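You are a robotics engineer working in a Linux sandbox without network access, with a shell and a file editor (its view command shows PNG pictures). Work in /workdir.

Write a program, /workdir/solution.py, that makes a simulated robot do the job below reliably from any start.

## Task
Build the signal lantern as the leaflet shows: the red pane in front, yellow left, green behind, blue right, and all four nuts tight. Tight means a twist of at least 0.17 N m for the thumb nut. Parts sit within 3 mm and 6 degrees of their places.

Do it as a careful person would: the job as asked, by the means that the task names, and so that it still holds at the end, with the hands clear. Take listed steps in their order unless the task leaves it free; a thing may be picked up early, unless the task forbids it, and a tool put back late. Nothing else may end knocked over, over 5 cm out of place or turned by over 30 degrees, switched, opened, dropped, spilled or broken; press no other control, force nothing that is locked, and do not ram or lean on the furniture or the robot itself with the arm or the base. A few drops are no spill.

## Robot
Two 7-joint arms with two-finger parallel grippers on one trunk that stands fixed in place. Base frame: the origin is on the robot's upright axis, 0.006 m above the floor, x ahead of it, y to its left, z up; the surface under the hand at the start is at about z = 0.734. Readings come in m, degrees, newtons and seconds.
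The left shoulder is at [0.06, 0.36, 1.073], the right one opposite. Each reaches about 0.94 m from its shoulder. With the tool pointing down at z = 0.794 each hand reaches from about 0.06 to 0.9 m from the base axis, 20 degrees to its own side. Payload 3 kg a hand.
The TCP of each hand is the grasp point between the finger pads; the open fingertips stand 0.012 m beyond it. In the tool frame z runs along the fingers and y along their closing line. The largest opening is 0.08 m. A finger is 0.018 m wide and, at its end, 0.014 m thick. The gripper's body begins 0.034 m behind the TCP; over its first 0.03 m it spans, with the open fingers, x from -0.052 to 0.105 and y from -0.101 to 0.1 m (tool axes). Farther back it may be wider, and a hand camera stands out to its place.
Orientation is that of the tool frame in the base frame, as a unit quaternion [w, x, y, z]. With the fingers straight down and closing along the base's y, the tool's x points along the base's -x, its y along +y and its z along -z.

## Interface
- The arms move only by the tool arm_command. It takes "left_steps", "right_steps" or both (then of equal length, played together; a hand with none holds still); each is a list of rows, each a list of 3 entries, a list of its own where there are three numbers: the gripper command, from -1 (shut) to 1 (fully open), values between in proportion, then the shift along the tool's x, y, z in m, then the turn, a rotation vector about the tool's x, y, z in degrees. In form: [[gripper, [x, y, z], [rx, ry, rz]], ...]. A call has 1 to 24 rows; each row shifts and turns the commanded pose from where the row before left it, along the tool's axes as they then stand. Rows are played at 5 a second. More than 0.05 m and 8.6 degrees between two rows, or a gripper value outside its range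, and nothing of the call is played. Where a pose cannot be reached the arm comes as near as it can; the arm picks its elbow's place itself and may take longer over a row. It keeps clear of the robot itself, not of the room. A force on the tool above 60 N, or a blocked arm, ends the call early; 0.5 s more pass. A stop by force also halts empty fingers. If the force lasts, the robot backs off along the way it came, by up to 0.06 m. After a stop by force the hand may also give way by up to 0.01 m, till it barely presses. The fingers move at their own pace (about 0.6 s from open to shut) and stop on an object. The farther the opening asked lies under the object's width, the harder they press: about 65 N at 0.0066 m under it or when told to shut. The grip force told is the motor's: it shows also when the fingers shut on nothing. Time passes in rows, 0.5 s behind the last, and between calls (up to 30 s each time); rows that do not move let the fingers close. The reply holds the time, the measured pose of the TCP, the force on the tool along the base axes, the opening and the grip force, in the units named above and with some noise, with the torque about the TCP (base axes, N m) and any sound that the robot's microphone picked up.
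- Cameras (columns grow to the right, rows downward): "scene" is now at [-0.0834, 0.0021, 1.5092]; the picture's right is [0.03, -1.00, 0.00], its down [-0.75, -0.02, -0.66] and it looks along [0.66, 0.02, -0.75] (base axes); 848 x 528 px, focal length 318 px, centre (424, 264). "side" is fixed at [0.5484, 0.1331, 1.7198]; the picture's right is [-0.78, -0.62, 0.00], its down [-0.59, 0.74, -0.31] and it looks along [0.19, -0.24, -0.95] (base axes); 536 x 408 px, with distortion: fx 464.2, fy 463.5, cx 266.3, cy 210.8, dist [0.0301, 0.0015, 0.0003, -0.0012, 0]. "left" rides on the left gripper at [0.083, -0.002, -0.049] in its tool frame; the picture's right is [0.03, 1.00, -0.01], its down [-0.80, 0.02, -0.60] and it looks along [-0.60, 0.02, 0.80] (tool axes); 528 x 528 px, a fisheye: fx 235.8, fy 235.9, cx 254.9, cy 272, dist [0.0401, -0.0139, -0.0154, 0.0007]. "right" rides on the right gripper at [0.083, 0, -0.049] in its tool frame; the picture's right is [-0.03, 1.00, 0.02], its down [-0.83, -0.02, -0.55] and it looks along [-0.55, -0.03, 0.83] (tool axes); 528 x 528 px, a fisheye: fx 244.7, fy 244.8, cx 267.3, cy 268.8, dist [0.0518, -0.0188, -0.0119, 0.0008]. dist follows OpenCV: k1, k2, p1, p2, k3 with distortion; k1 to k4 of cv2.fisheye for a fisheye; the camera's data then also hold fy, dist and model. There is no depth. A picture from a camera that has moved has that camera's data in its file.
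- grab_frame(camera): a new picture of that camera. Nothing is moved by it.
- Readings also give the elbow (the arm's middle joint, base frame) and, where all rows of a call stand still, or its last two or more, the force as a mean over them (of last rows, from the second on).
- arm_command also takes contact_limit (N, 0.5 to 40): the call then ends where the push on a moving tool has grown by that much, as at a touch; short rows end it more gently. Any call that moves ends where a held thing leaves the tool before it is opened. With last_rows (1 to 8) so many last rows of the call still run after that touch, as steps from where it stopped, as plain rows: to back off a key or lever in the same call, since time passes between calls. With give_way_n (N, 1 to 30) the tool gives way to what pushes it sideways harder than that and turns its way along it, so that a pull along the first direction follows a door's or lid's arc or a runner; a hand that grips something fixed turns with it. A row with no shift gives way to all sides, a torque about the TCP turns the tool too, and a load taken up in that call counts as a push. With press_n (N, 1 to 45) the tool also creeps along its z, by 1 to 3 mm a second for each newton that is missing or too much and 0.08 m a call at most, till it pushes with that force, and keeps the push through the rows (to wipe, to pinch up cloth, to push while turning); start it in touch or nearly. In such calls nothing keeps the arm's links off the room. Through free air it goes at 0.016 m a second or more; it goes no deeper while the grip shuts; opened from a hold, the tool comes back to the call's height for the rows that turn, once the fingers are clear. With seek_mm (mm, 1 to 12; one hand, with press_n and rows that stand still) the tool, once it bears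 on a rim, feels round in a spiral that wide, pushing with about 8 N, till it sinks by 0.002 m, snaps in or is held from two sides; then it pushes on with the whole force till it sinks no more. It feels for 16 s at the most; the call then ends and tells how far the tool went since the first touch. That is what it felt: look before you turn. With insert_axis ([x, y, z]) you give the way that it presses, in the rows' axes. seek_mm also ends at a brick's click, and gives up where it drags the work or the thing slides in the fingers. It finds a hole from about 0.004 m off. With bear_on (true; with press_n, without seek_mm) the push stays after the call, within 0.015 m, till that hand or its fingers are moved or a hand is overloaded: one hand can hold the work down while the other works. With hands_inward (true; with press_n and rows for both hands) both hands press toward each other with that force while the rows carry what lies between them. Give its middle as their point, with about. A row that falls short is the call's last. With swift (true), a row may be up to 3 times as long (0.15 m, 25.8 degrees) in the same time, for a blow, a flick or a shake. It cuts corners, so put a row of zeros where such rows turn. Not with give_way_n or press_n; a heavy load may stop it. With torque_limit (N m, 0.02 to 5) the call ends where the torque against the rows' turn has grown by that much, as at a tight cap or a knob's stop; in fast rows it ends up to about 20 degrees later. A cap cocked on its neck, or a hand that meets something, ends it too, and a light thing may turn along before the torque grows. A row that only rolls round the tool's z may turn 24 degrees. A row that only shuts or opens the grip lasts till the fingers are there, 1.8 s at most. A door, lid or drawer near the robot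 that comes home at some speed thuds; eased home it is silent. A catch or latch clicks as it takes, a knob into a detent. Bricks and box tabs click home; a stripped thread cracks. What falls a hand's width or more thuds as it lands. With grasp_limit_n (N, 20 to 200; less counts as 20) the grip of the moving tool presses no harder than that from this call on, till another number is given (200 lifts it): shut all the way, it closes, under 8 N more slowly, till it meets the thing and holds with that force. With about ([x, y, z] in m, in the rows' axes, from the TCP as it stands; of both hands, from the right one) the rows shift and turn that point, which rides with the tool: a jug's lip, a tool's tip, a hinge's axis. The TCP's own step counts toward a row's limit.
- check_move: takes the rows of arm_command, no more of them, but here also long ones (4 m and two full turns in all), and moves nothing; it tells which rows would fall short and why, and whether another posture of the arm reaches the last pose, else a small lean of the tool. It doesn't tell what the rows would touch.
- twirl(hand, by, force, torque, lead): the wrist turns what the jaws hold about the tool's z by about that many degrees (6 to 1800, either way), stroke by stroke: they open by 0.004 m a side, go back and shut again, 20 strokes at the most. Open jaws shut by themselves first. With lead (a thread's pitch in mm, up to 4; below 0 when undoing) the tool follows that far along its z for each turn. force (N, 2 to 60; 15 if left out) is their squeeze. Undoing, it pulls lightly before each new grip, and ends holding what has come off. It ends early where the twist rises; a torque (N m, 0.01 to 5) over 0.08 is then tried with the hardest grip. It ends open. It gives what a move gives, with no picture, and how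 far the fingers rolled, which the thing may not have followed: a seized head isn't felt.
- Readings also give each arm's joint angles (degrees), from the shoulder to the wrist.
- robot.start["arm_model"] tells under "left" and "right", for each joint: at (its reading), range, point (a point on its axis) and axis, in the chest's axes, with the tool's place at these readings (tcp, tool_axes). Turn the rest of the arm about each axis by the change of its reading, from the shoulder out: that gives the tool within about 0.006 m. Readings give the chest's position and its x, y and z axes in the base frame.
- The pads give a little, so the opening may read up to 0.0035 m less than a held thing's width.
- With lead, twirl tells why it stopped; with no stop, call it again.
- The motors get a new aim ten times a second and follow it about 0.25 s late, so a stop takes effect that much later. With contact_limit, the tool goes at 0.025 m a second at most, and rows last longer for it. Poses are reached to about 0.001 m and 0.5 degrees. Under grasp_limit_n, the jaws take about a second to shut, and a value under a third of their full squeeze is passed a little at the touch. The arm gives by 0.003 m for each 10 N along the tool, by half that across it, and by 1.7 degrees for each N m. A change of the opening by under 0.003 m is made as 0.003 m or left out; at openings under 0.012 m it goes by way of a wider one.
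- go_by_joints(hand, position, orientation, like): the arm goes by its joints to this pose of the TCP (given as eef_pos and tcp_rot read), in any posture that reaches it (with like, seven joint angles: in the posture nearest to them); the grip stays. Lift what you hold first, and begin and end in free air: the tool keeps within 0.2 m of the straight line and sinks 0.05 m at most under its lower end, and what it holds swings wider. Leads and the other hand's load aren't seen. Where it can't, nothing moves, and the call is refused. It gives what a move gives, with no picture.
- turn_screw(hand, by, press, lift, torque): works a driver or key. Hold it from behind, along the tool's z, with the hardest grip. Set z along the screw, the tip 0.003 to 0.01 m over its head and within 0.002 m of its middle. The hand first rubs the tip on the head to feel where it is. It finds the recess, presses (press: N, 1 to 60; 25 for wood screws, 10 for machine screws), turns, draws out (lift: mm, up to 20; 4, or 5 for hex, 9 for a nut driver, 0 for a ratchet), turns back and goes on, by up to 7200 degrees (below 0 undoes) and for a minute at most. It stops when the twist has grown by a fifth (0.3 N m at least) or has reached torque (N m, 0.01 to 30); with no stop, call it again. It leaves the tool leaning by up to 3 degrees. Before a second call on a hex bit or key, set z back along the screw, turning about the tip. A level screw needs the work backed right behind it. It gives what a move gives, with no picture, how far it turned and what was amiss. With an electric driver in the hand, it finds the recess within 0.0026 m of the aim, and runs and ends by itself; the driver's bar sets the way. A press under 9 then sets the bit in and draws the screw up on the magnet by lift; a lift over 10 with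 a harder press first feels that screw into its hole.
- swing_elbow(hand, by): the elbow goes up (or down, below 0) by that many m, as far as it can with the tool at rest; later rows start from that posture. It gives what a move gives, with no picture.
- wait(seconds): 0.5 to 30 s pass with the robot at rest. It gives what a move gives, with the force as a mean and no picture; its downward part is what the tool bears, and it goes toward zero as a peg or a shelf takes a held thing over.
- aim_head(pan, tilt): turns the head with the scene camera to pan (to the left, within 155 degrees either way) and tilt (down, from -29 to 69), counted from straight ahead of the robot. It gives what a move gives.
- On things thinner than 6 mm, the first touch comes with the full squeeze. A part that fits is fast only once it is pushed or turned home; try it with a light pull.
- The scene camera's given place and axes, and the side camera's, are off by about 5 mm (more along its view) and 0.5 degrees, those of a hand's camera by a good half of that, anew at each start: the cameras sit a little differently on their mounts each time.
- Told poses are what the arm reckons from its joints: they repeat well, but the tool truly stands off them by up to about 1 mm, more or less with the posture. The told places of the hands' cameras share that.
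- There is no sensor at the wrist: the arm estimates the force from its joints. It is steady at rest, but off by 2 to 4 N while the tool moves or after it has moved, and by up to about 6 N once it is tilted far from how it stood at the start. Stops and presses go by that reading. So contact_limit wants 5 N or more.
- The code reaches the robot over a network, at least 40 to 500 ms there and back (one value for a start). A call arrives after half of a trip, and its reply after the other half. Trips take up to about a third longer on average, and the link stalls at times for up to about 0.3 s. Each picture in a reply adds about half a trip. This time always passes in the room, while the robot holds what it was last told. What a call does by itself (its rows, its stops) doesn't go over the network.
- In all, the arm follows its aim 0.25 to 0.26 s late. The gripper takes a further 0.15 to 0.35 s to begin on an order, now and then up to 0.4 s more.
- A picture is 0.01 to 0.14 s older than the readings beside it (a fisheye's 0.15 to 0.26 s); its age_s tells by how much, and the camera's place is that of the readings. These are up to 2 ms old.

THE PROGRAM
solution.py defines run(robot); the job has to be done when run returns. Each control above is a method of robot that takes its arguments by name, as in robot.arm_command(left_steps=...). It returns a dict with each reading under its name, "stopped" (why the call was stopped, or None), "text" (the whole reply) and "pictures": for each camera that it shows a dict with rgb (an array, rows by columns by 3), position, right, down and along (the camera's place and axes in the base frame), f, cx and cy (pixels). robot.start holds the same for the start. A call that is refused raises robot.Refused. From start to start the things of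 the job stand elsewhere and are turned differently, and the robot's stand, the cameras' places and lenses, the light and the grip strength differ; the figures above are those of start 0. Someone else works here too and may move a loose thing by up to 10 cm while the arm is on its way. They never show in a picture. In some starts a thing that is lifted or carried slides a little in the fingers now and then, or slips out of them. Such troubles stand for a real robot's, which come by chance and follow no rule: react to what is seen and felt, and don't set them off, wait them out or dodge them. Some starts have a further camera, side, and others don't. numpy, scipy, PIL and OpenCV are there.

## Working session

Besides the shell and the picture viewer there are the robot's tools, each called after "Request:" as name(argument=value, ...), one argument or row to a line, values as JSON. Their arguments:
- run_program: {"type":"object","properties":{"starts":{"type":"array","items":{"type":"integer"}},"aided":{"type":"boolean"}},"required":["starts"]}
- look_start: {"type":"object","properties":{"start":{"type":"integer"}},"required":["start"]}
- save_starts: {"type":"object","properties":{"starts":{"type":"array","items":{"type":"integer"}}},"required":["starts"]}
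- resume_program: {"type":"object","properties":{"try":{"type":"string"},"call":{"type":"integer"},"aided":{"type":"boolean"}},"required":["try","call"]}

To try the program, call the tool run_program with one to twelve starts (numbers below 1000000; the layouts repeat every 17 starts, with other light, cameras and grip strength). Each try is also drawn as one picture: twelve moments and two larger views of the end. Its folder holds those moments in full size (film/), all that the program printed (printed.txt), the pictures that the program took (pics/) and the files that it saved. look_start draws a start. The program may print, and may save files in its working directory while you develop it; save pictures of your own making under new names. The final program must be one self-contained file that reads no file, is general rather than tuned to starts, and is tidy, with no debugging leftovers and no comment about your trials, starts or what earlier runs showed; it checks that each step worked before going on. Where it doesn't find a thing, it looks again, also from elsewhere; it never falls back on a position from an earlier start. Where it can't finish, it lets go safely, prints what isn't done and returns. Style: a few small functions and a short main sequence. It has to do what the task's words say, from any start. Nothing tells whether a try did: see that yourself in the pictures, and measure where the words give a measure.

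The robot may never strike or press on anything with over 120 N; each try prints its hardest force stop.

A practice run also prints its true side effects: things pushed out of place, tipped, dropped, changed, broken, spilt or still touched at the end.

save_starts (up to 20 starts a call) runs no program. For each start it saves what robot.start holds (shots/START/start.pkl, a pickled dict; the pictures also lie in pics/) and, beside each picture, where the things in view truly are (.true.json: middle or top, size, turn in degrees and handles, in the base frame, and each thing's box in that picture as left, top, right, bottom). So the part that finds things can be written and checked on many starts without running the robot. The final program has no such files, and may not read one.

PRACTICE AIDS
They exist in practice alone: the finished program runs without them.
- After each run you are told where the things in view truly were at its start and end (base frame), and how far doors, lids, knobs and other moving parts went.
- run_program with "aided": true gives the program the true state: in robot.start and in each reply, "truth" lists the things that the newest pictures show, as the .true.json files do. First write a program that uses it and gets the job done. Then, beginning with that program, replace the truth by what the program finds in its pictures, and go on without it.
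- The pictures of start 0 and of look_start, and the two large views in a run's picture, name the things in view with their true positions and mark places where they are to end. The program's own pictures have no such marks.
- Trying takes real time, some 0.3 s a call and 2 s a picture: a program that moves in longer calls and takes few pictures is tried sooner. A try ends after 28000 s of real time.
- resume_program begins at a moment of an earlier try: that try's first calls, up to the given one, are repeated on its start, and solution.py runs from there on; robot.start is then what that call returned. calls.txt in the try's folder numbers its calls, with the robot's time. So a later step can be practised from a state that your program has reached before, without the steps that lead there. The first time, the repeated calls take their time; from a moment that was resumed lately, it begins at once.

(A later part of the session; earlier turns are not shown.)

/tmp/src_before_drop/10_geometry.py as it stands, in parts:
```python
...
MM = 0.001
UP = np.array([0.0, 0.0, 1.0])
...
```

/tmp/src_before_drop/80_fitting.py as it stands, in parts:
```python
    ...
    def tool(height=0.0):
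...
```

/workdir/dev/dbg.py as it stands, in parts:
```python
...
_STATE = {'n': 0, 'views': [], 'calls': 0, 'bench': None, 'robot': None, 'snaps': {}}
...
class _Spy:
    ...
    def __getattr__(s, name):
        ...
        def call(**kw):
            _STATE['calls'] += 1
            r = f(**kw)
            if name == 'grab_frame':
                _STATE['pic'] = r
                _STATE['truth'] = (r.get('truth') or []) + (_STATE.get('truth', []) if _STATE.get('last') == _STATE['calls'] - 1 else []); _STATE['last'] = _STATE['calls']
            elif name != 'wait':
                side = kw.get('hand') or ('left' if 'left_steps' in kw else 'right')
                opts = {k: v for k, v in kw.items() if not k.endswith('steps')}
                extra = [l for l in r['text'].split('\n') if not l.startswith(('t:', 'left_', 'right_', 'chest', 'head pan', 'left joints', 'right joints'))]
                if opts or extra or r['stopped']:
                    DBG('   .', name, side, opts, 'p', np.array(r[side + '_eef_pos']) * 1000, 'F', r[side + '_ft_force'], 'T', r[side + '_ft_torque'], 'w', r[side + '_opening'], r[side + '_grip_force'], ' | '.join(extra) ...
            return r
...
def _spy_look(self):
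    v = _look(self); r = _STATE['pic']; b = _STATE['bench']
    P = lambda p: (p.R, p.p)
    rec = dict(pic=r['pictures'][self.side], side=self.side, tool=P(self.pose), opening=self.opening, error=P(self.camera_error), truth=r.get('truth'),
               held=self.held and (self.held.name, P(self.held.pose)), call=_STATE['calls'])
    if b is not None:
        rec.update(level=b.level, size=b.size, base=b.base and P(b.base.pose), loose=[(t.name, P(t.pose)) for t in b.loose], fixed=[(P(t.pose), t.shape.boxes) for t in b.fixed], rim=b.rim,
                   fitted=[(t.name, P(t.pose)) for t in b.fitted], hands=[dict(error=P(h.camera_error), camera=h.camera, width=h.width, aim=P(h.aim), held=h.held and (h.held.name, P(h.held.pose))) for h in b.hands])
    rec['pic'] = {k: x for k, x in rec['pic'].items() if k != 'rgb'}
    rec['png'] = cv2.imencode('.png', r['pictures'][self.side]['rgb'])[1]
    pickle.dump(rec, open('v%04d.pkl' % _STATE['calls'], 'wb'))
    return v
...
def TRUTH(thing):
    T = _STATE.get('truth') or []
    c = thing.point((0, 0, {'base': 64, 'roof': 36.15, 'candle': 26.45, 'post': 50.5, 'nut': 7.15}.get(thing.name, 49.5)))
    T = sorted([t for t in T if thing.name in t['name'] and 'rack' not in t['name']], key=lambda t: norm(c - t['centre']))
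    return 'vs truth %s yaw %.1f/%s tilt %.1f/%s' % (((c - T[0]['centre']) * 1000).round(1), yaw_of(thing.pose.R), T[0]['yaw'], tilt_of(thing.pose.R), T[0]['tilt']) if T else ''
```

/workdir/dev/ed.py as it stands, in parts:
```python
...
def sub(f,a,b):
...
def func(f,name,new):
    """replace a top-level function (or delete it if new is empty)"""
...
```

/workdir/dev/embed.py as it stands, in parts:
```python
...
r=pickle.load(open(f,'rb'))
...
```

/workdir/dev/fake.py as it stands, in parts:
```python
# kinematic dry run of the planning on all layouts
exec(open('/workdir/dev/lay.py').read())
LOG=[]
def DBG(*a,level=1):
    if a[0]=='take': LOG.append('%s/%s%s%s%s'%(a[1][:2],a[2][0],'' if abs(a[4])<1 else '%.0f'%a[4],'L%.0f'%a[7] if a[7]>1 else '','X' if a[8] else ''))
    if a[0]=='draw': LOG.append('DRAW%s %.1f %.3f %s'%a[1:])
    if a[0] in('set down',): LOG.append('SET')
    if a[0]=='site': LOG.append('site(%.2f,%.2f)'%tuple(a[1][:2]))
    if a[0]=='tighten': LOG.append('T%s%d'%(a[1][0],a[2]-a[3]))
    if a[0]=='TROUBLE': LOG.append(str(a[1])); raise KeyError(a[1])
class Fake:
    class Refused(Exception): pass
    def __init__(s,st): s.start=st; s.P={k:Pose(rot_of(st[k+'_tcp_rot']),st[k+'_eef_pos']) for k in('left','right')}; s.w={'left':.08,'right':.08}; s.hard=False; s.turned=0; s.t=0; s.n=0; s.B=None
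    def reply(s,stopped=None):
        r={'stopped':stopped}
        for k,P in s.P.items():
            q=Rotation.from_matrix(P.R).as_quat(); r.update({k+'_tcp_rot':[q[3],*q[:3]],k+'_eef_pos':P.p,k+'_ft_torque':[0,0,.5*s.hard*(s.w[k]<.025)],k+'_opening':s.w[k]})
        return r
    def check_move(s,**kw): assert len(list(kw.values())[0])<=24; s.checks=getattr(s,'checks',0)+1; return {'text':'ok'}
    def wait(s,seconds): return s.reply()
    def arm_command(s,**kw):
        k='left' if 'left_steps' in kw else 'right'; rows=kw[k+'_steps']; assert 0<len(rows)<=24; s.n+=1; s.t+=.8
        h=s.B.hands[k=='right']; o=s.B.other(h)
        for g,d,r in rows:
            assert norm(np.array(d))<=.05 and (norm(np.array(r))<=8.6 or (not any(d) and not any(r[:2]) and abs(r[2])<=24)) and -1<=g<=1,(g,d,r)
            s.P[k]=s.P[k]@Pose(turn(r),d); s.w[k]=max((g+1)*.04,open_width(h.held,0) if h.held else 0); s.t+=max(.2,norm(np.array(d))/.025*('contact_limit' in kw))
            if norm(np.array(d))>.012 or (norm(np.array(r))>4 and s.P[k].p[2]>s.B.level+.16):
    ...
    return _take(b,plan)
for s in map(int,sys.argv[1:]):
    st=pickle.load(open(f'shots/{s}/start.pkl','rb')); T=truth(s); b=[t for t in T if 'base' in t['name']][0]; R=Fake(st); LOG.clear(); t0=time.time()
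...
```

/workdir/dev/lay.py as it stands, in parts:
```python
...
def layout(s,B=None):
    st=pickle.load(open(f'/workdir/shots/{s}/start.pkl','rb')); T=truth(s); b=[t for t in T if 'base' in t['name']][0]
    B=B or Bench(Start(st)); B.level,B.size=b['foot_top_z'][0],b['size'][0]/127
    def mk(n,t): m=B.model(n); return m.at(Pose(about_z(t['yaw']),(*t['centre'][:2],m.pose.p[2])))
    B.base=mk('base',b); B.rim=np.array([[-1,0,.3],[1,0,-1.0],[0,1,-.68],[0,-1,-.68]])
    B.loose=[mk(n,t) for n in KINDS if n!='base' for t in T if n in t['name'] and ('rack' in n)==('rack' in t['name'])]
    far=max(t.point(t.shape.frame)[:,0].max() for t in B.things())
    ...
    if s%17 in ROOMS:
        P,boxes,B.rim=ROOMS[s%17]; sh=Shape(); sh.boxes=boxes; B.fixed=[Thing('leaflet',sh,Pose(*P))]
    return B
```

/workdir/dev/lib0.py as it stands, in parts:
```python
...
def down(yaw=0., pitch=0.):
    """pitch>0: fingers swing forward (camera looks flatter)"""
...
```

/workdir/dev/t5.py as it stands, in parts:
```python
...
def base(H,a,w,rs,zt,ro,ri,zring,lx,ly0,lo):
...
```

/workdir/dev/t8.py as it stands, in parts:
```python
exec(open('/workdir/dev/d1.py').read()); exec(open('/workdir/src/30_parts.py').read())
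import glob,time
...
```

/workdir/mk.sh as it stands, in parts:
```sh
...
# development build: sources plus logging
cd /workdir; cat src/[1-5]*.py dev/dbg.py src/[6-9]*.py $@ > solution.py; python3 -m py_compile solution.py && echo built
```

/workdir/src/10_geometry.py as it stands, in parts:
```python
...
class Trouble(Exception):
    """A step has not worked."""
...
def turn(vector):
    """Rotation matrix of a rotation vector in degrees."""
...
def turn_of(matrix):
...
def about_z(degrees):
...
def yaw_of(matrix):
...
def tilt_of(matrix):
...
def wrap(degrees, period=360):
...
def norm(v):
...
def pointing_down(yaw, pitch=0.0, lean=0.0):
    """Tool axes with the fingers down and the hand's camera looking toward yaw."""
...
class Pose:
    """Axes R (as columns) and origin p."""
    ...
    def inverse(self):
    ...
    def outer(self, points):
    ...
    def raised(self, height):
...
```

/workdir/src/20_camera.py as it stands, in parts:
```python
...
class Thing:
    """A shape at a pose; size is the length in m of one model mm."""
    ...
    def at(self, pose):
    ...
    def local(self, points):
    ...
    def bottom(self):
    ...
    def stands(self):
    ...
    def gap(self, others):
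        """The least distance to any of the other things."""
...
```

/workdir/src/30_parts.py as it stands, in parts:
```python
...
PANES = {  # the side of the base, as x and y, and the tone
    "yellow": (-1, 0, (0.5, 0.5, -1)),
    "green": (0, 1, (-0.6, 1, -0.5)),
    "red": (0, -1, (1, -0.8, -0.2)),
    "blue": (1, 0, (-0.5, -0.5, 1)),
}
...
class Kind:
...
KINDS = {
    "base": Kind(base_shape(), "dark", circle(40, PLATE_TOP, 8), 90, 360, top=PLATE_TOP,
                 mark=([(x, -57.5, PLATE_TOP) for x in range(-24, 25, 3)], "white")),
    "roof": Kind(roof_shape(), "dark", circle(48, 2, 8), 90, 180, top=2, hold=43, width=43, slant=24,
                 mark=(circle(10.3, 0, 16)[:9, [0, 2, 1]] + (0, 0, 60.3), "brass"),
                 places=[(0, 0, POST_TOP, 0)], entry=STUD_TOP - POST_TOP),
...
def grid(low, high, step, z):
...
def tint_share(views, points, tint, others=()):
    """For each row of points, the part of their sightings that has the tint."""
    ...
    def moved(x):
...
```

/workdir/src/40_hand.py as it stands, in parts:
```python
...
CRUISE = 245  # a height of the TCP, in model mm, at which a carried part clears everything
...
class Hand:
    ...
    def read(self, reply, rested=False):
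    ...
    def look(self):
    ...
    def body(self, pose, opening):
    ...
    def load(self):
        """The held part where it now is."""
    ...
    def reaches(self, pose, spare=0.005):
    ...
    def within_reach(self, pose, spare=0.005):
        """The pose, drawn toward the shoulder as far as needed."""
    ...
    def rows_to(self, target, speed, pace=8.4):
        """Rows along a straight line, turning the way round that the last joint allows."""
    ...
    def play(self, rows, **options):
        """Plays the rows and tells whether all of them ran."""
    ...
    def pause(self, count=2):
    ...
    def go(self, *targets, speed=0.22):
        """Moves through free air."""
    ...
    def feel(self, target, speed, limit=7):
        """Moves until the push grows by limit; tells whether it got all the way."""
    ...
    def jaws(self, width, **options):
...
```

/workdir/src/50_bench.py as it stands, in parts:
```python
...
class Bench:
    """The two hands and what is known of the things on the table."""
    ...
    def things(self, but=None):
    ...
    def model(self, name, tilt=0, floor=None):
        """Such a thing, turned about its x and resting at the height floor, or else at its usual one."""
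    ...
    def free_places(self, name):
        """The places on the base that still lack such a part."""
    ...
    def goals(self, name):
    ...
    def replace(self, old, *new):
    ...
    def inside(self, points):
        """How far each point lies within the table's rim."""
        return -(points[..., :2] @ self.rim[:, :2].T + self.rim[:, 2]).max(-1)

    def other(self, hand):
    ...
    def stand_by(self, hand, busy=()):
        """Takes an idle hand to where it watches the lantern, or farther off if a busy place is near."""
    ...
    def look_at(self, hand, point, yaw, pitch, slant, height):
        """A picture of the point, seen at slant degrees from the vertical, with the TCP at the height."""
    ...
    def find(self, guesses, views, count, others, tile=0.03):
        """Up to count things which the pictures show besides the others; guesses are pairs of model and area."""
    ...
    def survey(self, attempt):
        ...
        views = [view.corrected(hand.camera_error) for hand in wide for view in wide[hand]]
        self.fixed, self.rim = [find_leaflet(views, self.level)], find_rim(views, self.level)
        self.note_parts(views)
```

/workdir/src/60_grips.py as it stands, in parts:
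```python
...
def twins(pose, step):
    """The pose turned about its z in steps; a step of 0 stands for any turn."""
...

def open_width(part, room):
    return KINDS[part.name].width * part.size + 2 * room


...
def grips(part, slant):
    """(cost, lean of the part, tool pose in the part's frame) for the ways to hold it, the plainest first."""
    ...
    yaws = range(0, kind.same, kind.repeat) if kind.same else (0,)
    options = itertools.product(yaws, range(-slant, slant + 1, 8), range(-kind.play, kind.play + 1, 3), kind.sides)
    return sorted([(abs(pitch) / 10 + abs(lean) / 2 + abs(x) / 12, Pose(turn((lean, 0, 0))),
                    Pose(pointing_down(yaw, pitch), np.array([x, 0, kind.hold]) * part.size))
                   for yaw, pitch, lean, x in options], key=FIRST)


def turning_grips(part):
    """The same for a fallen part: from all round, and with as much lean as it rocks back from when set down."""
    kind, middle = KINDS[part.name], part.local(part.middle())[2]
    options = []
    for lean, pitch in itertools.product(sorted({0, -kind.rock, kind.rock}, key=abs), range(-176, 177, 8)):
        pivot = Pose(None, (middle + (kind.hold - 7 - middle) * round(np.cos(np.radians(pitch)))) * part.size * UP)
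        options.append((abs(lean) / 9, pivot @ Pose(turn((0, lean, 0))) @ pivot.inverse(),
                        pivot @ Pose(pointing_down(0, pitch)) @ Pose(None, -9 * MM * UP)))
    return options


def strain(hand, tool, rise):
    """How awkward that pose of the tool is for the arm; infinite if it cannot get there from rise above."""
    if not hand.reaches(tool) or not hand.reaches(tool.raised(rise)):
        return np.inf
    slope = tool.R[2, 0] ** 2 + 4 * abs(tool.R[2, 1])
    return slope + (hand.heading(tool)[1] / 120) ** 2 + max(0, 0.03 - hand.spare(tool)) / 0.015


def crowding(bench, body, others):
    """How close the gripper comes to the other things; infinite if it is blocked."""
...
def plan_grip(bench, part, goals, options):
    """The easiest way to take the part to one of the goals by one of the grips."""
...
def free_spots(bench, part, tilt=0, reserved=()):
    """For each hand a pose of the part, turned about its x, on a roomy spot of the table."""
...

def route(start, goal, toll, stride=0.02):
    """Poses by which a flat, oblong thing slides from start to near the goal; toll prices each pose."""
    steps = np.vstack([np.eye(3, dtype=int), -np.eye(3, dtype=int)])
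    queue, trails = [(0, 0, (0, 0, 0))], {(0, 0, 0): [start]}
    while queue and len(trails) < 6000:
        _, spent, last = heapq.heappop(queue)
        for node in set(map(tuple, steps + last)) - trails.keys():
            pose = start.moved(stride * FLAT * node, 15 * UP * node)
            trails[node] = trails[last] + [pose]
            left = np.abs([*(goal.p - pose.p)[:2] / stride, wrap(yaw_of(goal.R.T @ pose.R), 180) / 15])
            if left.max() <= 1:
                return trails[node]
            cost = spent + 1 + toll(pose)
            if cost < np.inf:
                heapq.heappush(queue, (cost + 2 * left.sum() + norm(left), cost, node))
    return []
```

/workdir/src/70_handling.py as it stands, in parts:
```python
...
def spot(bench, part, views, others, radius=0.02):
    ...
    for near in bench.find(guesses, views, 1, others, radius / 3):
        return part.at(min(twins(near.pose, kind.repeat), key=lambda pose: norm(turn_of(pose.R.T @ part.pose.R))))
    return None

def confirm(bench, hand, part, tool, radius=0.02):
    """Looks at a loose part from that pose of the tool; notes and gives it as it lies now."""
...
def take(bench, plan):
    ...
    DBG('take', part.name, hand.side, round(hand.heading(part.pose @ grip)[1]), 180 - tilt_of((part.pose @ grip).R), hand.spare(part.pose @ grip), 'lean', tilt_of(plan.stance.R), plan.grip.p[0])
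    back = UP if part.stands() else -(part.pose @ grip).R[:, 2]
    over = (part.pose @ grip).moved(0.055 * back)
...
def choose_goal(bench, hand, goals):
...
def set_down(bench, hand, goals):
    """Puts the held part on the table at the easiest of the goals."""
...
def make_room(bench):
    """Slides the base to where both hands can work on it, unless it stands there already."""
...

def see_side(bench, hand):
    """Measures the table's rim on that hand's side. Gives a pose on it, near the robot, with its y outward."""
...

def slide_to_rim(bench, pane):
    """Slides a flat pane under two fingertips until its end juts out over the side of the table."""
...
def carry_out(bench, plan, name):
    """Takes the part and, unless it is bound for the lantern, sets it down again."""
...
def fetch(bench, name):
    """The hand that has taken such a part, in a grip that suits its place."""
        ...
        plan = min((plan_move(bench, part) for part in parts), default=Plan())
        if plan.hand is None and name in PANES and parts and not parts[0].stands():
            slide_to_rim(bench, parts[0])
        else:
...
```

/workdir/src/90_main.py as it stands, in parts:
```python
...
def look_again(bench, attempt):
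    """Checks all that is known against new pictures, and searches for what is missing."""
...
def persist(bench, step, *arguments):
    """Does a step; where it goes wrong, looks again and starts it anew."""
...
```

```bash
cd /workdir && python3 - <<'E'
exec(open('/workdir/dev/ed.py').read())
sub('src/60_grips.py','np.array([x, 0, kind.hold]) * part.size))','np.array([x, 0, kind.hold + abs(pitch) / 20]) * part.size))')
s=open('/workdir/dev/fake.py').read()
s=s[:s.index('for s in map(int,sys.argv[1:]):')]
s+='''
_D=DBG
def DBG(*a,level=1):
    if a[0]=='route': LOG.append('route%d'%a[1].count('['))
    elif a[0]=='set down': LOG.append('SET%.0f'%a[3])
    else: _D(*a)
def find_rim(v,l,s): return R.B.rim
rng=np.random.default_rng(int(sys.argv[1]))
for s in map(int,sys.argv[2:]):
  for name,tilt in [('nut',90),('nut',180),('candle',90),('candle',180),('post',90),('yellow',90),('yellow',90)]:
    st=pickle.load(open(f'shots/{s}/start.pkl','rb')); R=Fake(st); B=R.B=layout(s,Bench(R)); make_room(B); LOG.clear(); t0=time.time(); R.checks=0
    if name=='nut': B.fitted=[B.model(n).at(p) for n in ('post',*PANES,'roof') for p in B.free_places(n)]; B.loose=[t for t in B.loose if t.name=='nut' or 'rack' in t.name]
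    if name=='yellow': B.fitted=[B.model(n).at(p) for n in ('post','candle') for p in B.free_places(n)]; B.loose=[t for t in B.loose if t.name not in('post','candle')]
    old=[t for t in B.loose if t.name==name]; B.loose=[t for t in B.loose if t.name!=name]
    while True:
        k=rng.random(); p=(k*old[0].pose.p+(1-k)*B.base.pose.p+rng.normal(0,.04,3))*FLAT; m=B.model(name,tilt,B.level)
        part=m.at(Pose(about_z(rng.random()*360),p)@m.pose)
        if part.gap(B.things())>.003: break
    B.loose.append(part)
    try: fetch(B,name)
    except Trouble as t: LOG.append('TROUBLE '+str(t))
    print(s,name,tilt,p[:2],'gap %.0f'%(part.gap([t for t in B.things() if t.name!=name])*1e3),' '.join(LOG),'| %.0fs cpu %d checks'%(time.time()-t0,R.checks),flush=True)
'''
open('/workdir/dev/fake2.py','w').write(s)
E
(timeout 560 python3 dev/fake2.py 1 0 3 7 > /tmp/f1 2>&1 &  timeout 560 python3 dev/fake2.py 2 10 12 13 > /tmp/f2 2>&1; wait); cat /tmp/f1 /tmp/f2
```

```text
0 nut 90 [0.53 0.02] gap 29 (5.8) nu/l22X NEAR:roof 3/54 SET22 nu/l48L18X SET24 nu/l | 18s cpu 48 checks
0 nut 180 [0.51 0.  ] gap 47 (6.6) nu/l26L18X SET46 nu/l48L18X SET24 nu/l | 31s cpu 32 checks
0 candle 90 [0.63 0.1 ] gap 14 ca/l2X SET2 ca/l58X SET32 ca/r | 11s cpu 21 checks
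0 candle 180 [ 0.73 -0.02] gap 15 (10.4) ca/l18L18X SET54 ca/l58X SET32 ca/r | 23s cpu 19 checks
0 post 90 [0.83 0.1 ] gap 10 TROUBLE no post is to be seen that a hand can get at | 1s cpu 0 checks
0 yellow 90 [ 0.67 -0.18] gap 26 route39 (7.4) ye/r90L180 | 6s cpu 22 checks
0 yellow 90 [ 0.81 -0.31] gap 8 route34 (7.4) ye/r90 | 3s cpu 22 checks
3 nut 90 [0.55 0.1 ] gap 69 nu/r48L18X SET24 nu/l | 6s cpu 9 checks
3 nut 180 [0.54 0.09] gap 58 (6.5) nu/l26L18X SET46 nu/l48L18X SET24 nu/l | 28s cpu 38 checks
3 candle 90 [ 0.55 -0.08] gap 23 (4.4) ca/r17L18X SET64 NEAR:candle 3/1000 ca/l | 8s cpu 3 checks
3 candle 180 [ 0.52 -0.14] gap 78 (4.5) ca/r60X SET30 ca/l26X SET64 NEAR:candle 3/1000 ca/l | 13s cpu 104 checks
3 post 90 [0.69 0.21] gap 6 TROUBLE no post is to be seen that a hand can get at | 1s cpu 0 checks
3 yellow 90 [ 0.78 -0.17] gap 3 NEAR:post 5/1000 route1 TROUBLE there is no way to slide the yellow pane | 2s cpu 0 checks
3 yellow 90 [ 0.74 -0.27] gap 3 route1 TROUBLE there is no way to slide the yellow pane | 2s cpu 0 checks
7 nut 90 [0.46 0.12] gap 18 TROUBLE no nut is to be seen that a hand can get at | 17s cpu 0 checks
7 nut 180 [0.56 0.06] gap 4 TROUBLE no nut is to be seen that a hand can get at | 28s cpu 0 checks
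7 candle 90 [ 0.63 -0.03] gap 49 ca/l26X SET64 NEAR:candle 3/1000 ca/l | 2s cpu 8 checks
7 candle 180 [0.77 0.06] gap 8 (5.6) ca/l36X SET54 ca/l26X SET64 NEAR:candle 3/1000 ca/l | 12s cpu 106 checks
7 post 90 [0.63 0.06] gap 30 po/l26L180X SET64 NEAR:post 4/1000 NEAR:post 4/1000 po/l | 2s cpu 3 checks
7 yellow 90 [ 0.79 -0.06] gap 16 route50 (7.7) ye/r90 | 6s cpu 15 checks
7 yellow 90 [ 0.67 -0.08] gap 83 route39 (7.7) ye/r90 | 4s cpu 15 checks
10 nut 90 [0.55 0.21] gap 109 nu/r48L18X SET24 nu/l | 8s cpu 15 checks
10 nut 180 [0.56 0.13] gap 33 (7.7) nu/r26L18X SET46 nu/r48L18X SET24 nu/l | 30s cpu 31 checks
10 candle 90 [0.53 0.11] gap 9 ca/l58X SET32 ca/l | 5s cpu 13 checks
10 candle 180 [0.55 0.11] gap 6 (4.9) ca/l36X SET54 ca/r26X SET64 NEAR:candle 4/1000 ca/l | 15s cpu 59 checks
10 post 90 [0.61 0.17] gap 6 TROUBLE no post is to be seen that a hand can get at | 3s cpu 0 checks
10 yellow 90 [0.75 0.03] gap 12 route51 (5.2) ye/l90 | 6s cpu 36 checks
10 yellow 90 [0.73 0.01] gap 4 route50 (5.9) ye/r90L180 | 10s cpu 31 checks
12 nut 90 [0.66 0.01] gap 13 TROUBLE no nut is to be seen that a hand can get at | 11s cpu 0 checks
12 nut 180 [0.6  0.03] gap 27 (6.5) nu/l26L18X SET46 nu/l48L18X SET24 nu/r | 35s cpu 29 checks
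12 candle 90 [ 0.76 -0.09] gap 66 (4.5) ca/r22L18X SET56 ca/r | 5s cpu 6 checks
12 candle 180 [ 0.84 -0.1 ] gap 84 (4.9) ca/r36X NEAR:base 6/1000 SET54 ca/r58X SET32 ca/r | 5s cpu 48 checks
12 post 90 [0.64 0.08] gap 20 po/l42X SET48 po/l | 2s cpu 9 checks
12 yellow 90 [ 0.7  -0.32] gap 30 route28 (7.4) ye/r90L180 | 4s cpu 22 checks
12 yellow 90 [ 0.69 -0.22] gap 38 route32 (7.4) ye/r90L180 | 5s cpu 22 checks
13 nut 90 [ 0.53 -0.03] gap 18 TROUBLE no nut is to be seen that a hand can get at | 15s cpu 0 checks
13 nut 180 [0.47 0.13] gap 185 (6.3) nu/r26L18X SET46 nu/r6X SET6 nu/l48L18X SET24 nu/l | 23s cpu 61 checks
13 candle 90 [ 0.74 -0.02] gap 17 TROUBLE no candle is to be seen that a hand can get at | 9s cpu 0 checks
13 candle 180 [0.81 0.03] gap 36 (9.3) ca/l18L18X NEAR:post 4/1000 SET54 ca/l26X SET64 NEAR:candle 3/1000 NEAR:post 4/1000 ca/l | 9s cpu 11 checks
13 post 90 [ 0.62 -0.06] gap 4 po/r34X SET56 NEAR:post 5/1000 po/r | 2s cpu 4 checks
13 yellow 90 [ 0.62 -0.38] gap 19 route25 route1 TROUBLE there is no way to slide the yellow pane | 3s cpu 2 checks
13 yellow 90 [ 0.62 -0.35] gap 24 route24 route1 TROUBLE there is no way to slide the yellow pane | 5s cpu 2 checks
```

```bash
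cd /workdir && cat > /tmp/e3.py <<'E'
exec(open('/workdir/dev/ed.py').read())
f='src/60_grips.py'
sub(f,'slope = tool.R[2, 0] ** 2 + 4 * abs(tool.R[2, 1])','slope = 8 * (1 + tool.R[2, 2]) ** 2 + 4 * abs(tool.R[2, 1] * tool.R[2, 2])')
func(f,'turning_grips','''
def turning_grips(part):
    """The same for a fallen part: from all round, and with as much lean as it rocks back from when set down."""
    kind, middle = KINDS[part.name], part.local(part.middle())[2]
    options = []
    for lean, pitch in itertools.product(sorted({0, -kind.rock, kind.rock}, key=abs), range(-176, 177, 8)):
        for end in {round(gain * np.cos(np.radians(pitch))) for gain in (1, 1.49)} | {int(abs(pitch) < 120 and not kind.rock)}:
            pivot = Pose(None, (middle + (kind.hold - 7 - middle) * end) * part.size * UP)
            options.append((abs(lean) / 9, pivot @ Pose(turn((0, lean, 0))) @ pivot.inverse(),
                            pivot @ Pose(pointing_down(0, pitch)) @ Pose(None, -9 * MM * UP)))
    return options
'''.replace("""        for end in {round(gain * np.cos(np.radians(pitch))) for gain in (1, 1.49)} | {int(abs(pitch) < 120 and not kind.rock)}:
            pivot = Pose(None, (middle + (kind.hold - 7 - middle) * end) * part.size * UP)
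            options.append((abs(lean) / 9, pivot @ Pose(turn((0, lean, 0))) @ pivot.inverse(),
                            pivot @ Pose(pointing_down(0, pitch)) @ Pose(None, -9 * MM * UP)))
""","""        pivot = Pose(None, (middle + (kind.hold - 7 - middle) * np.sign(116 - abs(pitch))) * part.size * UP)
        options.append((abs(lean) / 9, pivot @ Pose(turn((0, lean, 0))) @ pivot.inverse(),
                        pivot @ Pose(pointing_down(0, pitch)) @ Pose(None, -9 * MM * UP)))
"""))
func('src/30_parts.py','find_rim','''
def find_table(views, level):
    """Points, x and y, that cover the table as far as it is seen."""
    points = grid((0.1, -0.9), (1.1, 0.9), 3 * MM, level)
    tinted = np.array([tint_share(views, row[:, None], "table") > 0.55 for row in points])
    patches = ndimage.label(ndimage.binary_opening(tinted, iterations=3))[0]
    if not patches.any():
        raise Trouble("the table is not to be seen")
    return points[patches == 1 + np.argmax(np.bincount(patches.ravel())[1:]), :2]
''')
sub('src/50_bench.py','find_rim(views, self.level)','ConvexHull(find_table(views, self.level))')
sub('src/50_bench.py','self.rim[:, :2].T + self.rim[:, 2]','self.rim.equations[:, :2].T + self.rim.equations[:, 2]')
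f='src/70_handling.py'
func(f,'see_side','''
def overhang(bench, hand, pane):
    """A berth near the table's corner at which a flat pane juts out so that it can be taken by its faces."""
    view = bench.look_at(hand, np.array([0.44, hand.sign * 0.58, bench.level]), -hand.sign * 45, -25, 0, 0.2)
    known, seen = bench.rim.points, find_table([view], bench.level)
    bench.rim = ConvexHull(np.vstack([known[hand.sign * known[:, 1] < 0.3], seen]))
    corner, berths = seen[np.argmax(seen @ (-1, hand.sign))], []
    for x, y in ((0, -0.07), (0, -0.14), (0.07, 0), (0.14, 0)):
        point = corner + (x, hand.sign * y)
        *outward, offset = max(bench.rim.equations, key=lambda line: line @ (*point, 1))
        point -= np.multiply(outward, point @ outward + offset + 8 * MM)
        berths.append(Pose(about_z(np.degrees(np.arctan2(-outward[0], outward[1]))), (*point, bench.level)))
    flat = bench.model(pane.name, 90, bench.level)
    plans = [plan_grip(bench, flat.at(berth.raised(-bench.level) @ flat.pose), bench.goals(pane.name), grips(pane, 24)[:40])
             for berth in berths]
    DBG('side', corner, [(*berth.p[:2], yaw_of(berth.R)) for berth in berths])
    if min(plans).hand is None:
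        raise Trouble(f"the {pane.name} pane cannot be taken at the table's rim")
    return berths[np.argmin([plan.effort for plan in plans])]
''')
func(f,'slide_to_rim','''
def slide_free(bench, part):
    """Slides a fallen part under the fingertips: a pane to the table's rim, any other into the open."""
    others, opening = bench.things(but=part), 0.045 * (part.name in PANES)
    top = 2 * part.middle()[2] - part.bottom() - part.pose.p[2]

    def effort(hand, touch, berth):
        return strain(hand, berth @ touch, 0.03) + 2 * crowding(bench, hand.body(berth @ touch, opening), others)

    touches = [Pose(pointing_down(yaw, pitch), top * UP) @ Pose(None, (-9 * MM * np.sign(pitch), 0, -0.012))
               for yaw in range(0, 360, 15) for pitch in (0, -20, 20, -40)]
    hand, touch = min(itertools.product(bench.hands, touches), key=lambda pair: effort(*pair, part.berth()))
    if effort(hand, touch, part.berth()) == np.inf:
        raise Trouble(f"no hand can get at the {part.name}")
    end = overhang(bench, hand, part) if part.name in PANES else free_spots(bench, part)[bench.hands.index(hand)]
    part = confirm(bench, hand, part, (part.berth() @ touch).raised(0.09))
    start = part.berth()
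    rest, margin = start.inverse() @ part.pose, min(0.04, bench.inside(start.p))

    def toll(berth):
        if bench.inside(berth.p) < margin:
            return np.inf
        return effort(hand, touch, berth) / 3 + max(0, 0.015 - part.at(berth @ rest).gap(others)) / MM

    way = route(start, end @ Pose(None, (0, -0.06, 0)), toll)
    DBG('route', np.array([(*pose.p[:2] * 1000, yaw_of(pose.R)) for pose in way]).round().tolist().__repr__(), hand.side, 180 - tilt_of(touch.R))
    if not way:
        raise Trouble(f"there is no way to slide the {part.name}")
    hand.width = opening
    hand.go((start @ touch).raised(0.04))
    hand.feel((start @ touch).raised(-4 * MM), 0.012, 6)
    rows = [row for berth in [*way[2::2], end.raised(start.p[2] - end.p[2])] for row in hand.rows_to(berth @ touch, 0.05, 4)]
    hand.play(hand.pause(3) + rows, press_n=10, insert_axis=(-touch.R[2]).tolist())
    berth, flat = hand.pose @ touch.inverse(), bench.model(part.name, round(tilt_of(part.pose.R)), bench.level)
    slid = flat.at(Pose(about_z(yaw_of(berth.R)), berth.p * FLAT) @ flat.pose)
    bench.replace(part, slid)
    hand.go(hand.pose.raised(0.03), speed=0.05)
    confirm(bench, hand, slid, hand.pose.raised(0.06), 0.05)
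''')
sub(f,'''        if plan.hand is None and name in PANES and parts and not parts[0].stands():
            slide_to_rim(bench, parts[0])''','''        if plan.hand is None and not all(part.stands() for part in parts):
            slide_free(bench, min(parts, key=Thing.stands))''')
sub('dev/lay.py','''    return B''','''    g=grid((0.1,-.9),(1.1,.9),.003,0).reshape(-1,3)[:,:2]; B.rim=ConvexHull(g[(g@B.rim[:,:2].T+B.rim[:,2]).max(1)<0])
    return B''')
sub('dev/fake2.py','def find_rim(v,l,s): return R.B.rim','def find_table(v,l): return R.B.rim.points')
sub('dev/dbg.py','rim=b.rim,','rim=b.rim and b.rim.points[b.rim.vertices],')
E
python3 /tmp/e3.py; cat dev/embed.py; sed -i "s/for name,tilt in \[.*\]:/for name,tilt in [('post',90),('post',90),('yellow',90),('yellow',90),('candle',90)]:/" dev/fake2.py
(timeout 560 python3 dev/fake2.py 1 0 3 7 5 > /tmp/f1 2>&1 &  timeout 560 python3 dev/fake2.py 2 10 12 13 6 > /tmp/f2 2>&1; wait); cat /tmp/f1 /tmp/f2
```

```text
import sys,pickle,base64,glob
run,call=sys.argv[1],int(sys.argv[2])
f=max(f for f in glob.glob(f'/workdir/runs/{run}/v*.pkl') if int(f[-8:-4])<=call)
r=pickle.load(open(f,'rb'))
for k in ('pic','png','truth'): r.pop(k)
print('_REC=%r'%base64.b64encode(pickle.dumps(r)))
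print('''
def RESTORE(robot):
    import base64
    r=pickle.loads(base64.b64decode(_REC)); s=r['size']; robot=_Spy(robot)
    mk=lambda n,p:Thing(n,KINDS[n].shape,Pose(*p),s)
    b=Bench.__new__(Bench); b.level,b.size=r['level'],s; b.base=r['base'] and mk('base',r['base'])
    b.loose,b.fitted=([mk(*x) for x in r[k]] for k in ('loose','fitted')); b.fixed=[Thing('leaflet',Shape(),Pose(*p)) for p,_ in r['fixed']]; b.fixed[0].shape.boxes=r['fixed'][0][1]; b.tight=[]
    b.rim=r['rim']; b.hands=[]
    b.__dict__.update(r.get('more',{}))
    now=robot.wait(seconds=0.5)
    for side,h in zip(('left','right'),r['hands']):
        H=Hand.__new__(Hand); H.robot,H.side,H.sign=robot,side,1 if side=='left' else -1
        H.shoulder=np.array([.06,.36*H.sign,1.073]); H.read(now); H.aim=H.pose; H.width=h['width']
        H.camera_error=Pose(*h['error']); H.camera=h['camera']; H.held=h['held'] and mk(*h['held']); b.hands.append(H)
    _STATE['bench']=b
    return b
''')
0 post 90 [0.83 0.1 ] gap 10 route40 po/l42X SET48 po/l | 9s cpu 27 checks
0 post 90 [ 0.72 -0.08] gap 15 route1 TROUBLE there is no way to slide the post | 4s cpu 0 checks
0 yellow 90 [ 0.67 -0.2 ] gap 33 route34 (8.6) ye/r90L180 | 10s cpu 189 checks
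0 yellow 90 [ 0.69 -0.19] gap 23 route34 (8.6) ye/r90L180 | 9s cpu 189 checks
0 candle 90 [0.6  0.08] gap 14 ca/l30X SET30 ca/l50X SET40 ca/l | 14s cpu 53 checks
3 post 90 [0.69 0.21] gap 6 (4.5) po/l26L180X SET64 NEAR:post 6/1000 po/l | 1s cpu 4 checks
3 post 90 [0.73 0.05] gap 30 (4.3) po/l6L180X SET6 po/l42X SET48 po/l | 4s cpu 26 checks
3 yellow 90 [ 0.75 -0.25] gap 3 TROUBLE no hand can get at the yellow | 3s cpu 0 checks
3 yellow 90 [ 0.86 -0.26] gap 3 TROUBLE no hand can get at the yellow | 3s cpu 0 checks
3 candle 90 [ 0.53 -0.09] gap 36 (6.7) ca/lL18X SET72 ca/l | 7s cpu 17 checks
7 post 90 [0.63 0.06] gap 30 po/l26L180X SET64 NEAR:post 5/1000 po/l | 2s cpu 4 checks
7 post 90 [0.64 0.08] gap 4 (4.7) po/l34L180X SET56 NEAR:post 5/1000 po/l | 2s cpu 10 checks
7 yellow 90 [ 0.68 -0.09] gap 86 route41 (8.5) ye/r90L180 | 9s cpu 189 checks
7 yellow 90 [ 0.63 -0.01] gap 18 route41 (8.4) ye/l90L180 | 10s cpu 208 checks
7 candle 90 [0.73 0.06] gap 8 (4.4) ca/r22X SET22 ca/l24L18X NEAR:base 0/1000 NEAR:base 0/1000 NEAR:base 0/1000 SET48 ca/l | 10s cpu 29 checks
5 post 90 [ 0.71 -0.06] gap 12 po/r14L180X SET14 po/l42X SET48 po/l | 3s cpu 25 checks
5 post 90 [ 0.65 -0.08] gap 8 po/r26L180X SET64 NEAR:post 6/1000 po/l | 3s cpu 4 checks
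5 yellow 90 [ 0.46 -0.44] gap 33 route25 (8.2) ye/r90L180 | 7s cpu 265 checks
5 yellow 90 [ 0.6  -0.19] gap 6 route1 TROUBLE there is no way to slide the yellow | 65s cpu 160 checks
5 candle 90 [ 0.5 -0.1] gap 11 (6.3) ca/l33X SET30 ca/l50X SET40 ca/l | 13s cpu 41 checks
10 post 90 [0.65 0.2 ] gap 12 po/l26X SET64 NEAR:post 5/1000 po/l | 1s cpu 7 checks
10 post 90 [0.68 0.12] gap 4 (5.1) po/l18X SET72 NEAR:post 6/1000 po/l | 2s cpu 4 checks
10 yellow 90 [0.75 0.03] gap 12 route51 (8.6) ye/l90L180 | 10s cpu 215 checks
10 yellow 90 [0.73 0.01] gap 4 route51 (8.3) ye/r90L180 | 12s cpu 234 checks
10 candle 90 [0.42 0.11] gap 75 (4.1) ca/r30X SET64 ca/l | 8s cpu 52 checks
12 post 90 [0.81 0.12] gap 21 po/l34X SET56 po/l | 2s cpu 17 checks
12 post 90 [0.64 0.08] gap 20 po/l42X SET48 po/l | 2s cpu 13 checks
12 yellow 90 [ 0.7  -0.32] gap 30 route32 (8.6) ye/r90L180 | 8s cpu 193 checks
12 yellow 90 [ 0.69 -0.22] gap 38 route38 (8.6) ye/r90L180 | 10s cpu 193 checks
12 candle 90 [ 0.72 -0.14] gap 42 ca/r26X SET64 ca/r | 4s cpu 6 checks
13 post 90 [ 0.68 -0.07] gap 24 (6.3) po/l18L180X SET72 NEAR:post 5/1000 po/l | 2s cpu 4 checks
13 post 90 [ 0.66 -0.05] gap 5 (5.5) po/r18X SET72 NEAR:post 5/1000 po/r | 3s cpu 5 checks
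13 yellow 90 [ 0.66 -0.44] gap 12 route23 (8.5) ye/r90L180 | 7s cpu 225 checks
13 yellow 90 [ 0.62 -0.38] gap 19 route24 (8.5) ye/r90L180 | 7s cpu 225 checks
13 candle 90 [ 0.75 -0.03] gap 10 ca/r32L18X SET40 ca/r | 4s cpu 17 checks
6 post 90 [0.69 0.19] gap 12 po/l34L180X NEAR:base 4/1000 SET56 NEAR:post 5/1000 po/r | 2s cpu 6 checks
6 post 90 [0.66 0.09] gap 11 po/l26L180X SET64 NEAR:post 5/1000 po/r | 2s cpu 4 checks
6 yellow 90 [ 0.82 -0.15] gap 3 TROUBLE no hand can get at the yellow | 3s cpu 0 checks
6 yellow 90 [ 0.75 -0.16] gap 7 route40 (9.0) ye/r90L180 | 8s cpu 185 checks
6 candle 90 [0.65 0.32] gap 22 (4.1) ca/l30X SET30 ca/l26X SET64 ca/l | 8s cpu 54 checks
```

```bash
cd /workdir && cat > /tmp/e4.py <<'E'
exec(open('/workdir/dev/ed.py').read())
f='src/60_grips.py'
sub(f,'if not hand.reaches(tool) or not hand.reaches(tool.raised(rise)):','if abs(tool.R[2, 0]) > 0.84 or not hand.reaches(tool) or not hand.reaches(tool.raised(rise)):')
sub(f,'''    options = itertools.product(yaws, range(-slant, slant + 1, 8), range(-kind.play, kind.play + 1, 3), kind.sides)
''','''    leans = range(-kind.play, kind.play + 1, 3) if part.stands() else (0,)
    options = itertools.product(yaws, range(-slant, slant + 1, 8), leans, kind.sides)
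''')
func(f,'route','''
def route(start, goal, toll, stride=0.02):
    """Poses by which an oblong thing slides from start to the goal, along the goal's y at last, or else toward it."""
    def left(pose):
        return np.abs([*(goal.outer((0, -0.06, 0)) - pose.p)[:2] / stride, wrap(yaw_of(goal.R.T @ pose.R), 180) / 15])

    steps = np.vstack([np.eye(3, dtype=int), -np.eye(3, dtype=int)])
    queue, tried, trails = [(0, 0, (0, 0, 0))], {(0, 0, 0)}, {(0, 0, 0): [start]}
    while queue and len(tried) < 4000:
        _, spent, last = heapq.heappop(queue)
        if left(trails[last][-1]).max() <= 1:
            return trails[last] + [likest(twins(goal.raised(start.p[2] - goal.p[2]), 180), trails[last][-1])]
        for node in set(map(tuple, steps + last)) - tried:
            tried.add(node)
            pose = start.moved(stride * FLAT * node, 15 * UP * node)
            cost = spent + 1 + toll(pose)
            if cost < np.inf:
                trails[node] = trails[last] + [pose]
                heapq.heappush(queue, (cost + 2 * left(pose).sum() + norm(left(pose)), cost, node))
    return min(trails.values(), key=lambda trail: left(trail[-1]).sum())
''')
sub(f,'''def open_width(''','''def likest(poses, pose):
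    return min(poses, key=lambda other: norm(turn_of(other.R.T @ pose.R)))


def open_width(''')
f='src/70_handling.py'
sub(f,'part.at(min(twins(near.pose, kind.repeat), key=lambda pose: norm(turn_of(pose.R.T @ part.pose.R))))','part.at(likest(twins(near.pose, kind.repeat), part.pose))')
sub(f,'back = UP if part.stands() else -(part.pose @ grip).R[:, 2]','back = -(part.pose @ grip).R[:, 2] if part.name in PANES and not part.stands() else UP')
sub(f,'grips(pane, 24)[:40]','grips(pane, 24)')
sub(f,'    if not way:','    if len(way) < 2:')
sub(f,'[*way[2::2], end.raised(start.p[2] - end.p[2])]','way[2:-2:2] + way[-2:]')
sub('dev/embed.py',"b.rim=r['rim']","b.rim=ConvexHull(r['rim'])")
sub('dev/dbg.py',"""    T = sorted(""","""    T = sorted(""")
sub('dev/dbg.py',"elif name != 'wait':","elif name == 'check_move':\n                if 'fall short' in r['text']: DBG('   . check', r['text'][r['text'].find('('):][:90])\n            elif name != 'wait':")
E
python3 /tmp/e4.py; cat > dev/x1.py <<'E'
def drop(bench, hand, k, tilt=0):
    goal = choose_goal(bench, hand, bench.goals(hand.held.name)) @ hand.held.pose.inverse()
    bench.stand_by(bench.other(hand), (hand.pose.p, goal.p))
    z = bench.level + CRUISE * bench.size
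    a, b = (hand.within_reach(p.raised(z - p.p[2])) for p in (hand.aim, goal))
    up = hand.rows_to(a, 0.13); rows = hand.rows_to(b, 0.13); n = max(0, len(up) + int(k * len(rows)) - 1); rows = up + rows
    for row in rows[n:n + 2]:
        row[0] = max(open_width(hand.held, 2 * MM), 0.0125) / 0.04 - 1
    hand.play(rows); hand.jaws(0); hand.play(hand.pause(5))
    DBG('DROPPED', hand.held.name)

def truth_of(bench, name):
    DBG('TRUE', [(t['centre'], t['yaw'], t['tilt']) for t in _STATE.get('truth', []) if name in t['name'] and 'rack' not in t['name']].__repr__())

def recover(bench, name, others):
    try:
        look_again(bench, 0); truth_of(bench, name)
        keep = [t for t in bench.loose if t.name == name and any(norm(t.pose.p - o.pose.p) < 0.008 for o in others)]
        for t in keep: t.name = name + ' '
        KINDS[name + ' '] = KINDS[name]
        missing = bench.missing
        bench.missing = lambda n: 0 if n.endswith(' ') else missing(n) - (len([t for t in bench.loose if t.name == name + ' ']) if n == name else 0)
        hand = persist(bench, fetch, bench, name)
        bench.look(hand); DBG('RECOVERED', name, TRUTH(hand.load()))
        if name not in PANES: set_down(bench, hand, free_spots(bench, hand.held))
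    except Trouble as t:
        DBG('FAILED', name, t)
    bench.__dict__.pop('missing', None); KINDS.pop(name + ' ', None)
    for t in bench.loose: t.name = t.name.strip()

def run(robot):
    bench = Bench(robot); bench.survey(0); persist(bench, make_room, bench)
    for name in ('nut', 'candle'):
        try:
            part = min((t for t in bench.loose if t.name == name), key=lambda t: t.pose.p[0])
            others = [t for t in bench.loose if t.name == name and t is not part]
            for tilt in (90, 180):
                for _ in range(3):
                    plan = plan_grip(bench, part, free_spots(bench, part, tilt), turning_grips(part))
                    carry_out(bench, plan, name); part = bench.loose[0]
                    if abs(tilt_of(part.pose.R) - tilt) < 10: break
            bench.replace(part)
        except Trouble as t:
            DBG('SETUP FAILED', t)
        recover(bench, name, others)
    for name in ('post', 'yellow'):
        hand = persist(bench, fetch, bench, name)
        others = [t for t in bench.loose if t.name == name]
        drop(bench, hand, 0.45)
        recover(bench, name, others)
E
./mk.sh dev/x1.py
```

```text
built
```

Request:
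run_program(
  starts=[7,14],
  aided=true,
)

```text
start 7: the program ran to its end; ended at 1422 s after 1331 calls; force stops 0; side effects: none; picture: runs/022_start7/film.png
truly, at the start (base frame, m): lantern base middle [0.484, 0.025, 0.796], turned 113.0 degrees; lantern candle middle [0.743, 0.007, 0.758], turned 100.0 degrees; corner post middle [0.79, 0.278, 0.788], turned 75.0 degrees; corner post middle [0.776, 0.226, 0.788], turned 68.0 degrees; corner post middle [0.762, 0.175, 0.788], turned 75.0 degrees; corner post middle [0.748, 0.123, 0.788], turned 165.0 degrees; blue pane middle [0.841, -0.248, 0.787], turned 83.0 degrees; red pane middle [0.783, -0.24, 0.787], turned 83.0 degrees; green pane middle [0.856, -0.136, 0.787], turned -97.0 degrees; yellow pane middle [0.798, -0.128, 0.787], turned -97.0 degrees; lantern roof middle [0.471, -0.258, 0.767], turned 145.0 degrees; thumb nut middle [0.495, 0.162, 0.738], turned -90.0 degrees; thumb nut middle [0.675, 0.272, 0.738], turned -89.0 degrees; thumb nut middle [0.508, 0.217, 0.738], turned 48.0 degrees; thumb nut middle [0.691, 0.123, 0.738], turned -67.0 degrees; post rack middle [0.769, 0.2, 0.742], turned -105.0 degrees
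truly, at the end (base frame, m): lantern base middle [0.487, 0.024, 0.796], turned 113.0 degrees; lantern candle middle [0.68, 0.44, 0.758], turned 114.0 degrees; corner post middle [0.79, 0.278, 0.788], turned 75.0 degrees; corner post middle [0.776, 0.226, 0.788], turned 68.0 degrees; corner post middle [0.762, 0.175, 0.788], turned 75.0 degrees; corner post middle [0.421, 0.319, 0.782], turned -44.0 degrees; blue pane middle [0.841, -0.248, 0.787], turned 83.0 degrees; red pane middle [0.783, -0.24, 0.787], turned 83.0 degrees; green pane middle [0.856, -0.136, 0.787], turned -97.0 degrees; yellow pane middle [0.616, -0.045, 0.732], turned -136.0 degrees; lantern roof middle [0.471, -0.258, 0.767], turned 145.0 degrees; thumb nut middle [0.54, 0.379, 0.738], turned -98.0 degrees; thumb nut middle [0.675, 0.272, 0.738], turned -89.0 degrees; thumb nut middle [0.508, 0.217, 0.738], turned 48.0 degrees; thumb nut middle [0.691, 0.123, 0.738], turned -67.0 degrees; pane rack middle [0.82, -0.188, 0.743], turned -97.0 degrees
Trying again: the post is not in the left hand.
Trying again: the yellow pane cannot be taken at the table's rim.
Trying again: the yellow pane cannot be taken at the table's rim.
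Trying again: the yellow pane cannot be taken at the table's rim.
Trying again: the yellow pane cannot be taken at the table's rim.

start 14: the program ran to its end; ended at 1836 s after 2556 calls; force stops 0; side effects: none; picture: runs/022_start14/film.png
truly, at the start (base frame, m): lantern base middle [0.763, 0.022, 0.815], turned 4.0 degrees; lantern candle middle [0.648, 0.364, 0.776], turned 43.0 degrees; corner post middle [0.789, 0.371, 0.807], turned 83.0 degrees; corner post middle [0.787, 0.317, 0.807], turned -99.0 degrees; corner post middle [0.784, 0.262, 0.807], turned 87.0 degrees; corner post middle [0.782, 0.207, 0.807], turned 87.0 degrees; blue pane middle [0.807, -0.24, 0.806], turned -72.0 degrees; red pane middle [0.864, -0.222, 0.806], turned 108.0 degrees; green pane middle [0.828, -0.112, 0.806], turned 108.0 degrees; yellow pane middle [0.771, -0.131, 0.806], turned -72.0 degrees; lantern roof middle [0.58, 0.084, 0.786], turned -68.0 degrees; thumb nut middle [0.56, 0.209, 0.756], turned -88.0 degrees; thumb nut middle [0.642, 0.262, 0.756], turned -67.0 degrees; thumb nut middle [0.503, 0.276, 0.756], turned -88.0 degrees; thumb nut middle [0.553, 0.293, 0.756], turned -62.0 degrees; post rack middle [0.786, 0.289, 0.76], turned -93.0 degrees
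truly, at the end (base frame, m): lantern base middle [0.627, 0.034, 0.815], turned 9.0 degrees; lantern candle middle [0.44, 0.1, 0.776], turned -53.0 degrees; corner post middle [0.789, 0.371, 0.807], turned 83.0 degrees; corner post middle [0.787, 0.317, 0.807], turned -99.0 degrees; corner post middle [0.441, -0.04, 0.801], turned 45.0 degrees; corner post middle [0.698, 0.103, 0.801], turned 92.0 degrees; blue pane middle [0.807, -0.24, 0.806], turned -72.0 degrees; red pane middle [0.864, -0.222, 0.806], turned 108.0 degrees; green pane middle [0.828, -0.112, 0.806], turned 108.0 degrees; yellow pane middle [0.715, -0.251, 0.79], turned 10.0 degrees; lantern roof middle [0.52, 0.46, 0.786], turned -45.0 degrees; thumb nut middle [0.56, 0.209, 0.756], turned -88.0 degrees; thumb nut middle [0.642, 0.262, 0.756], turned -67.0 degrees; thumb nut middle [0.541, -0.201, 0.756], turned -143.0 degrees; thumb nut middle [0.553, 0.293, 0.756], turned -62.0 degrees; pane rack middle [0.817, -0.176, 0.761], turned -72.0 degrees
Trying again: there is no way to slide the nut.
Trying again: there is no way to slide the nut.
Trying again: there is no way to slide the nut.
Trying again: there is no way to slide the nut.
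Trying again: no grip on the candle suits its place.
Trying again: no yellow is to be seen that a hand can get at.
Trying again: no yellow is to be seen that a hand can get at.
Trying again: no yellow is to be seen that a hand can get at.
Trying again: no yellow is to be seen that a hand can get at.
```

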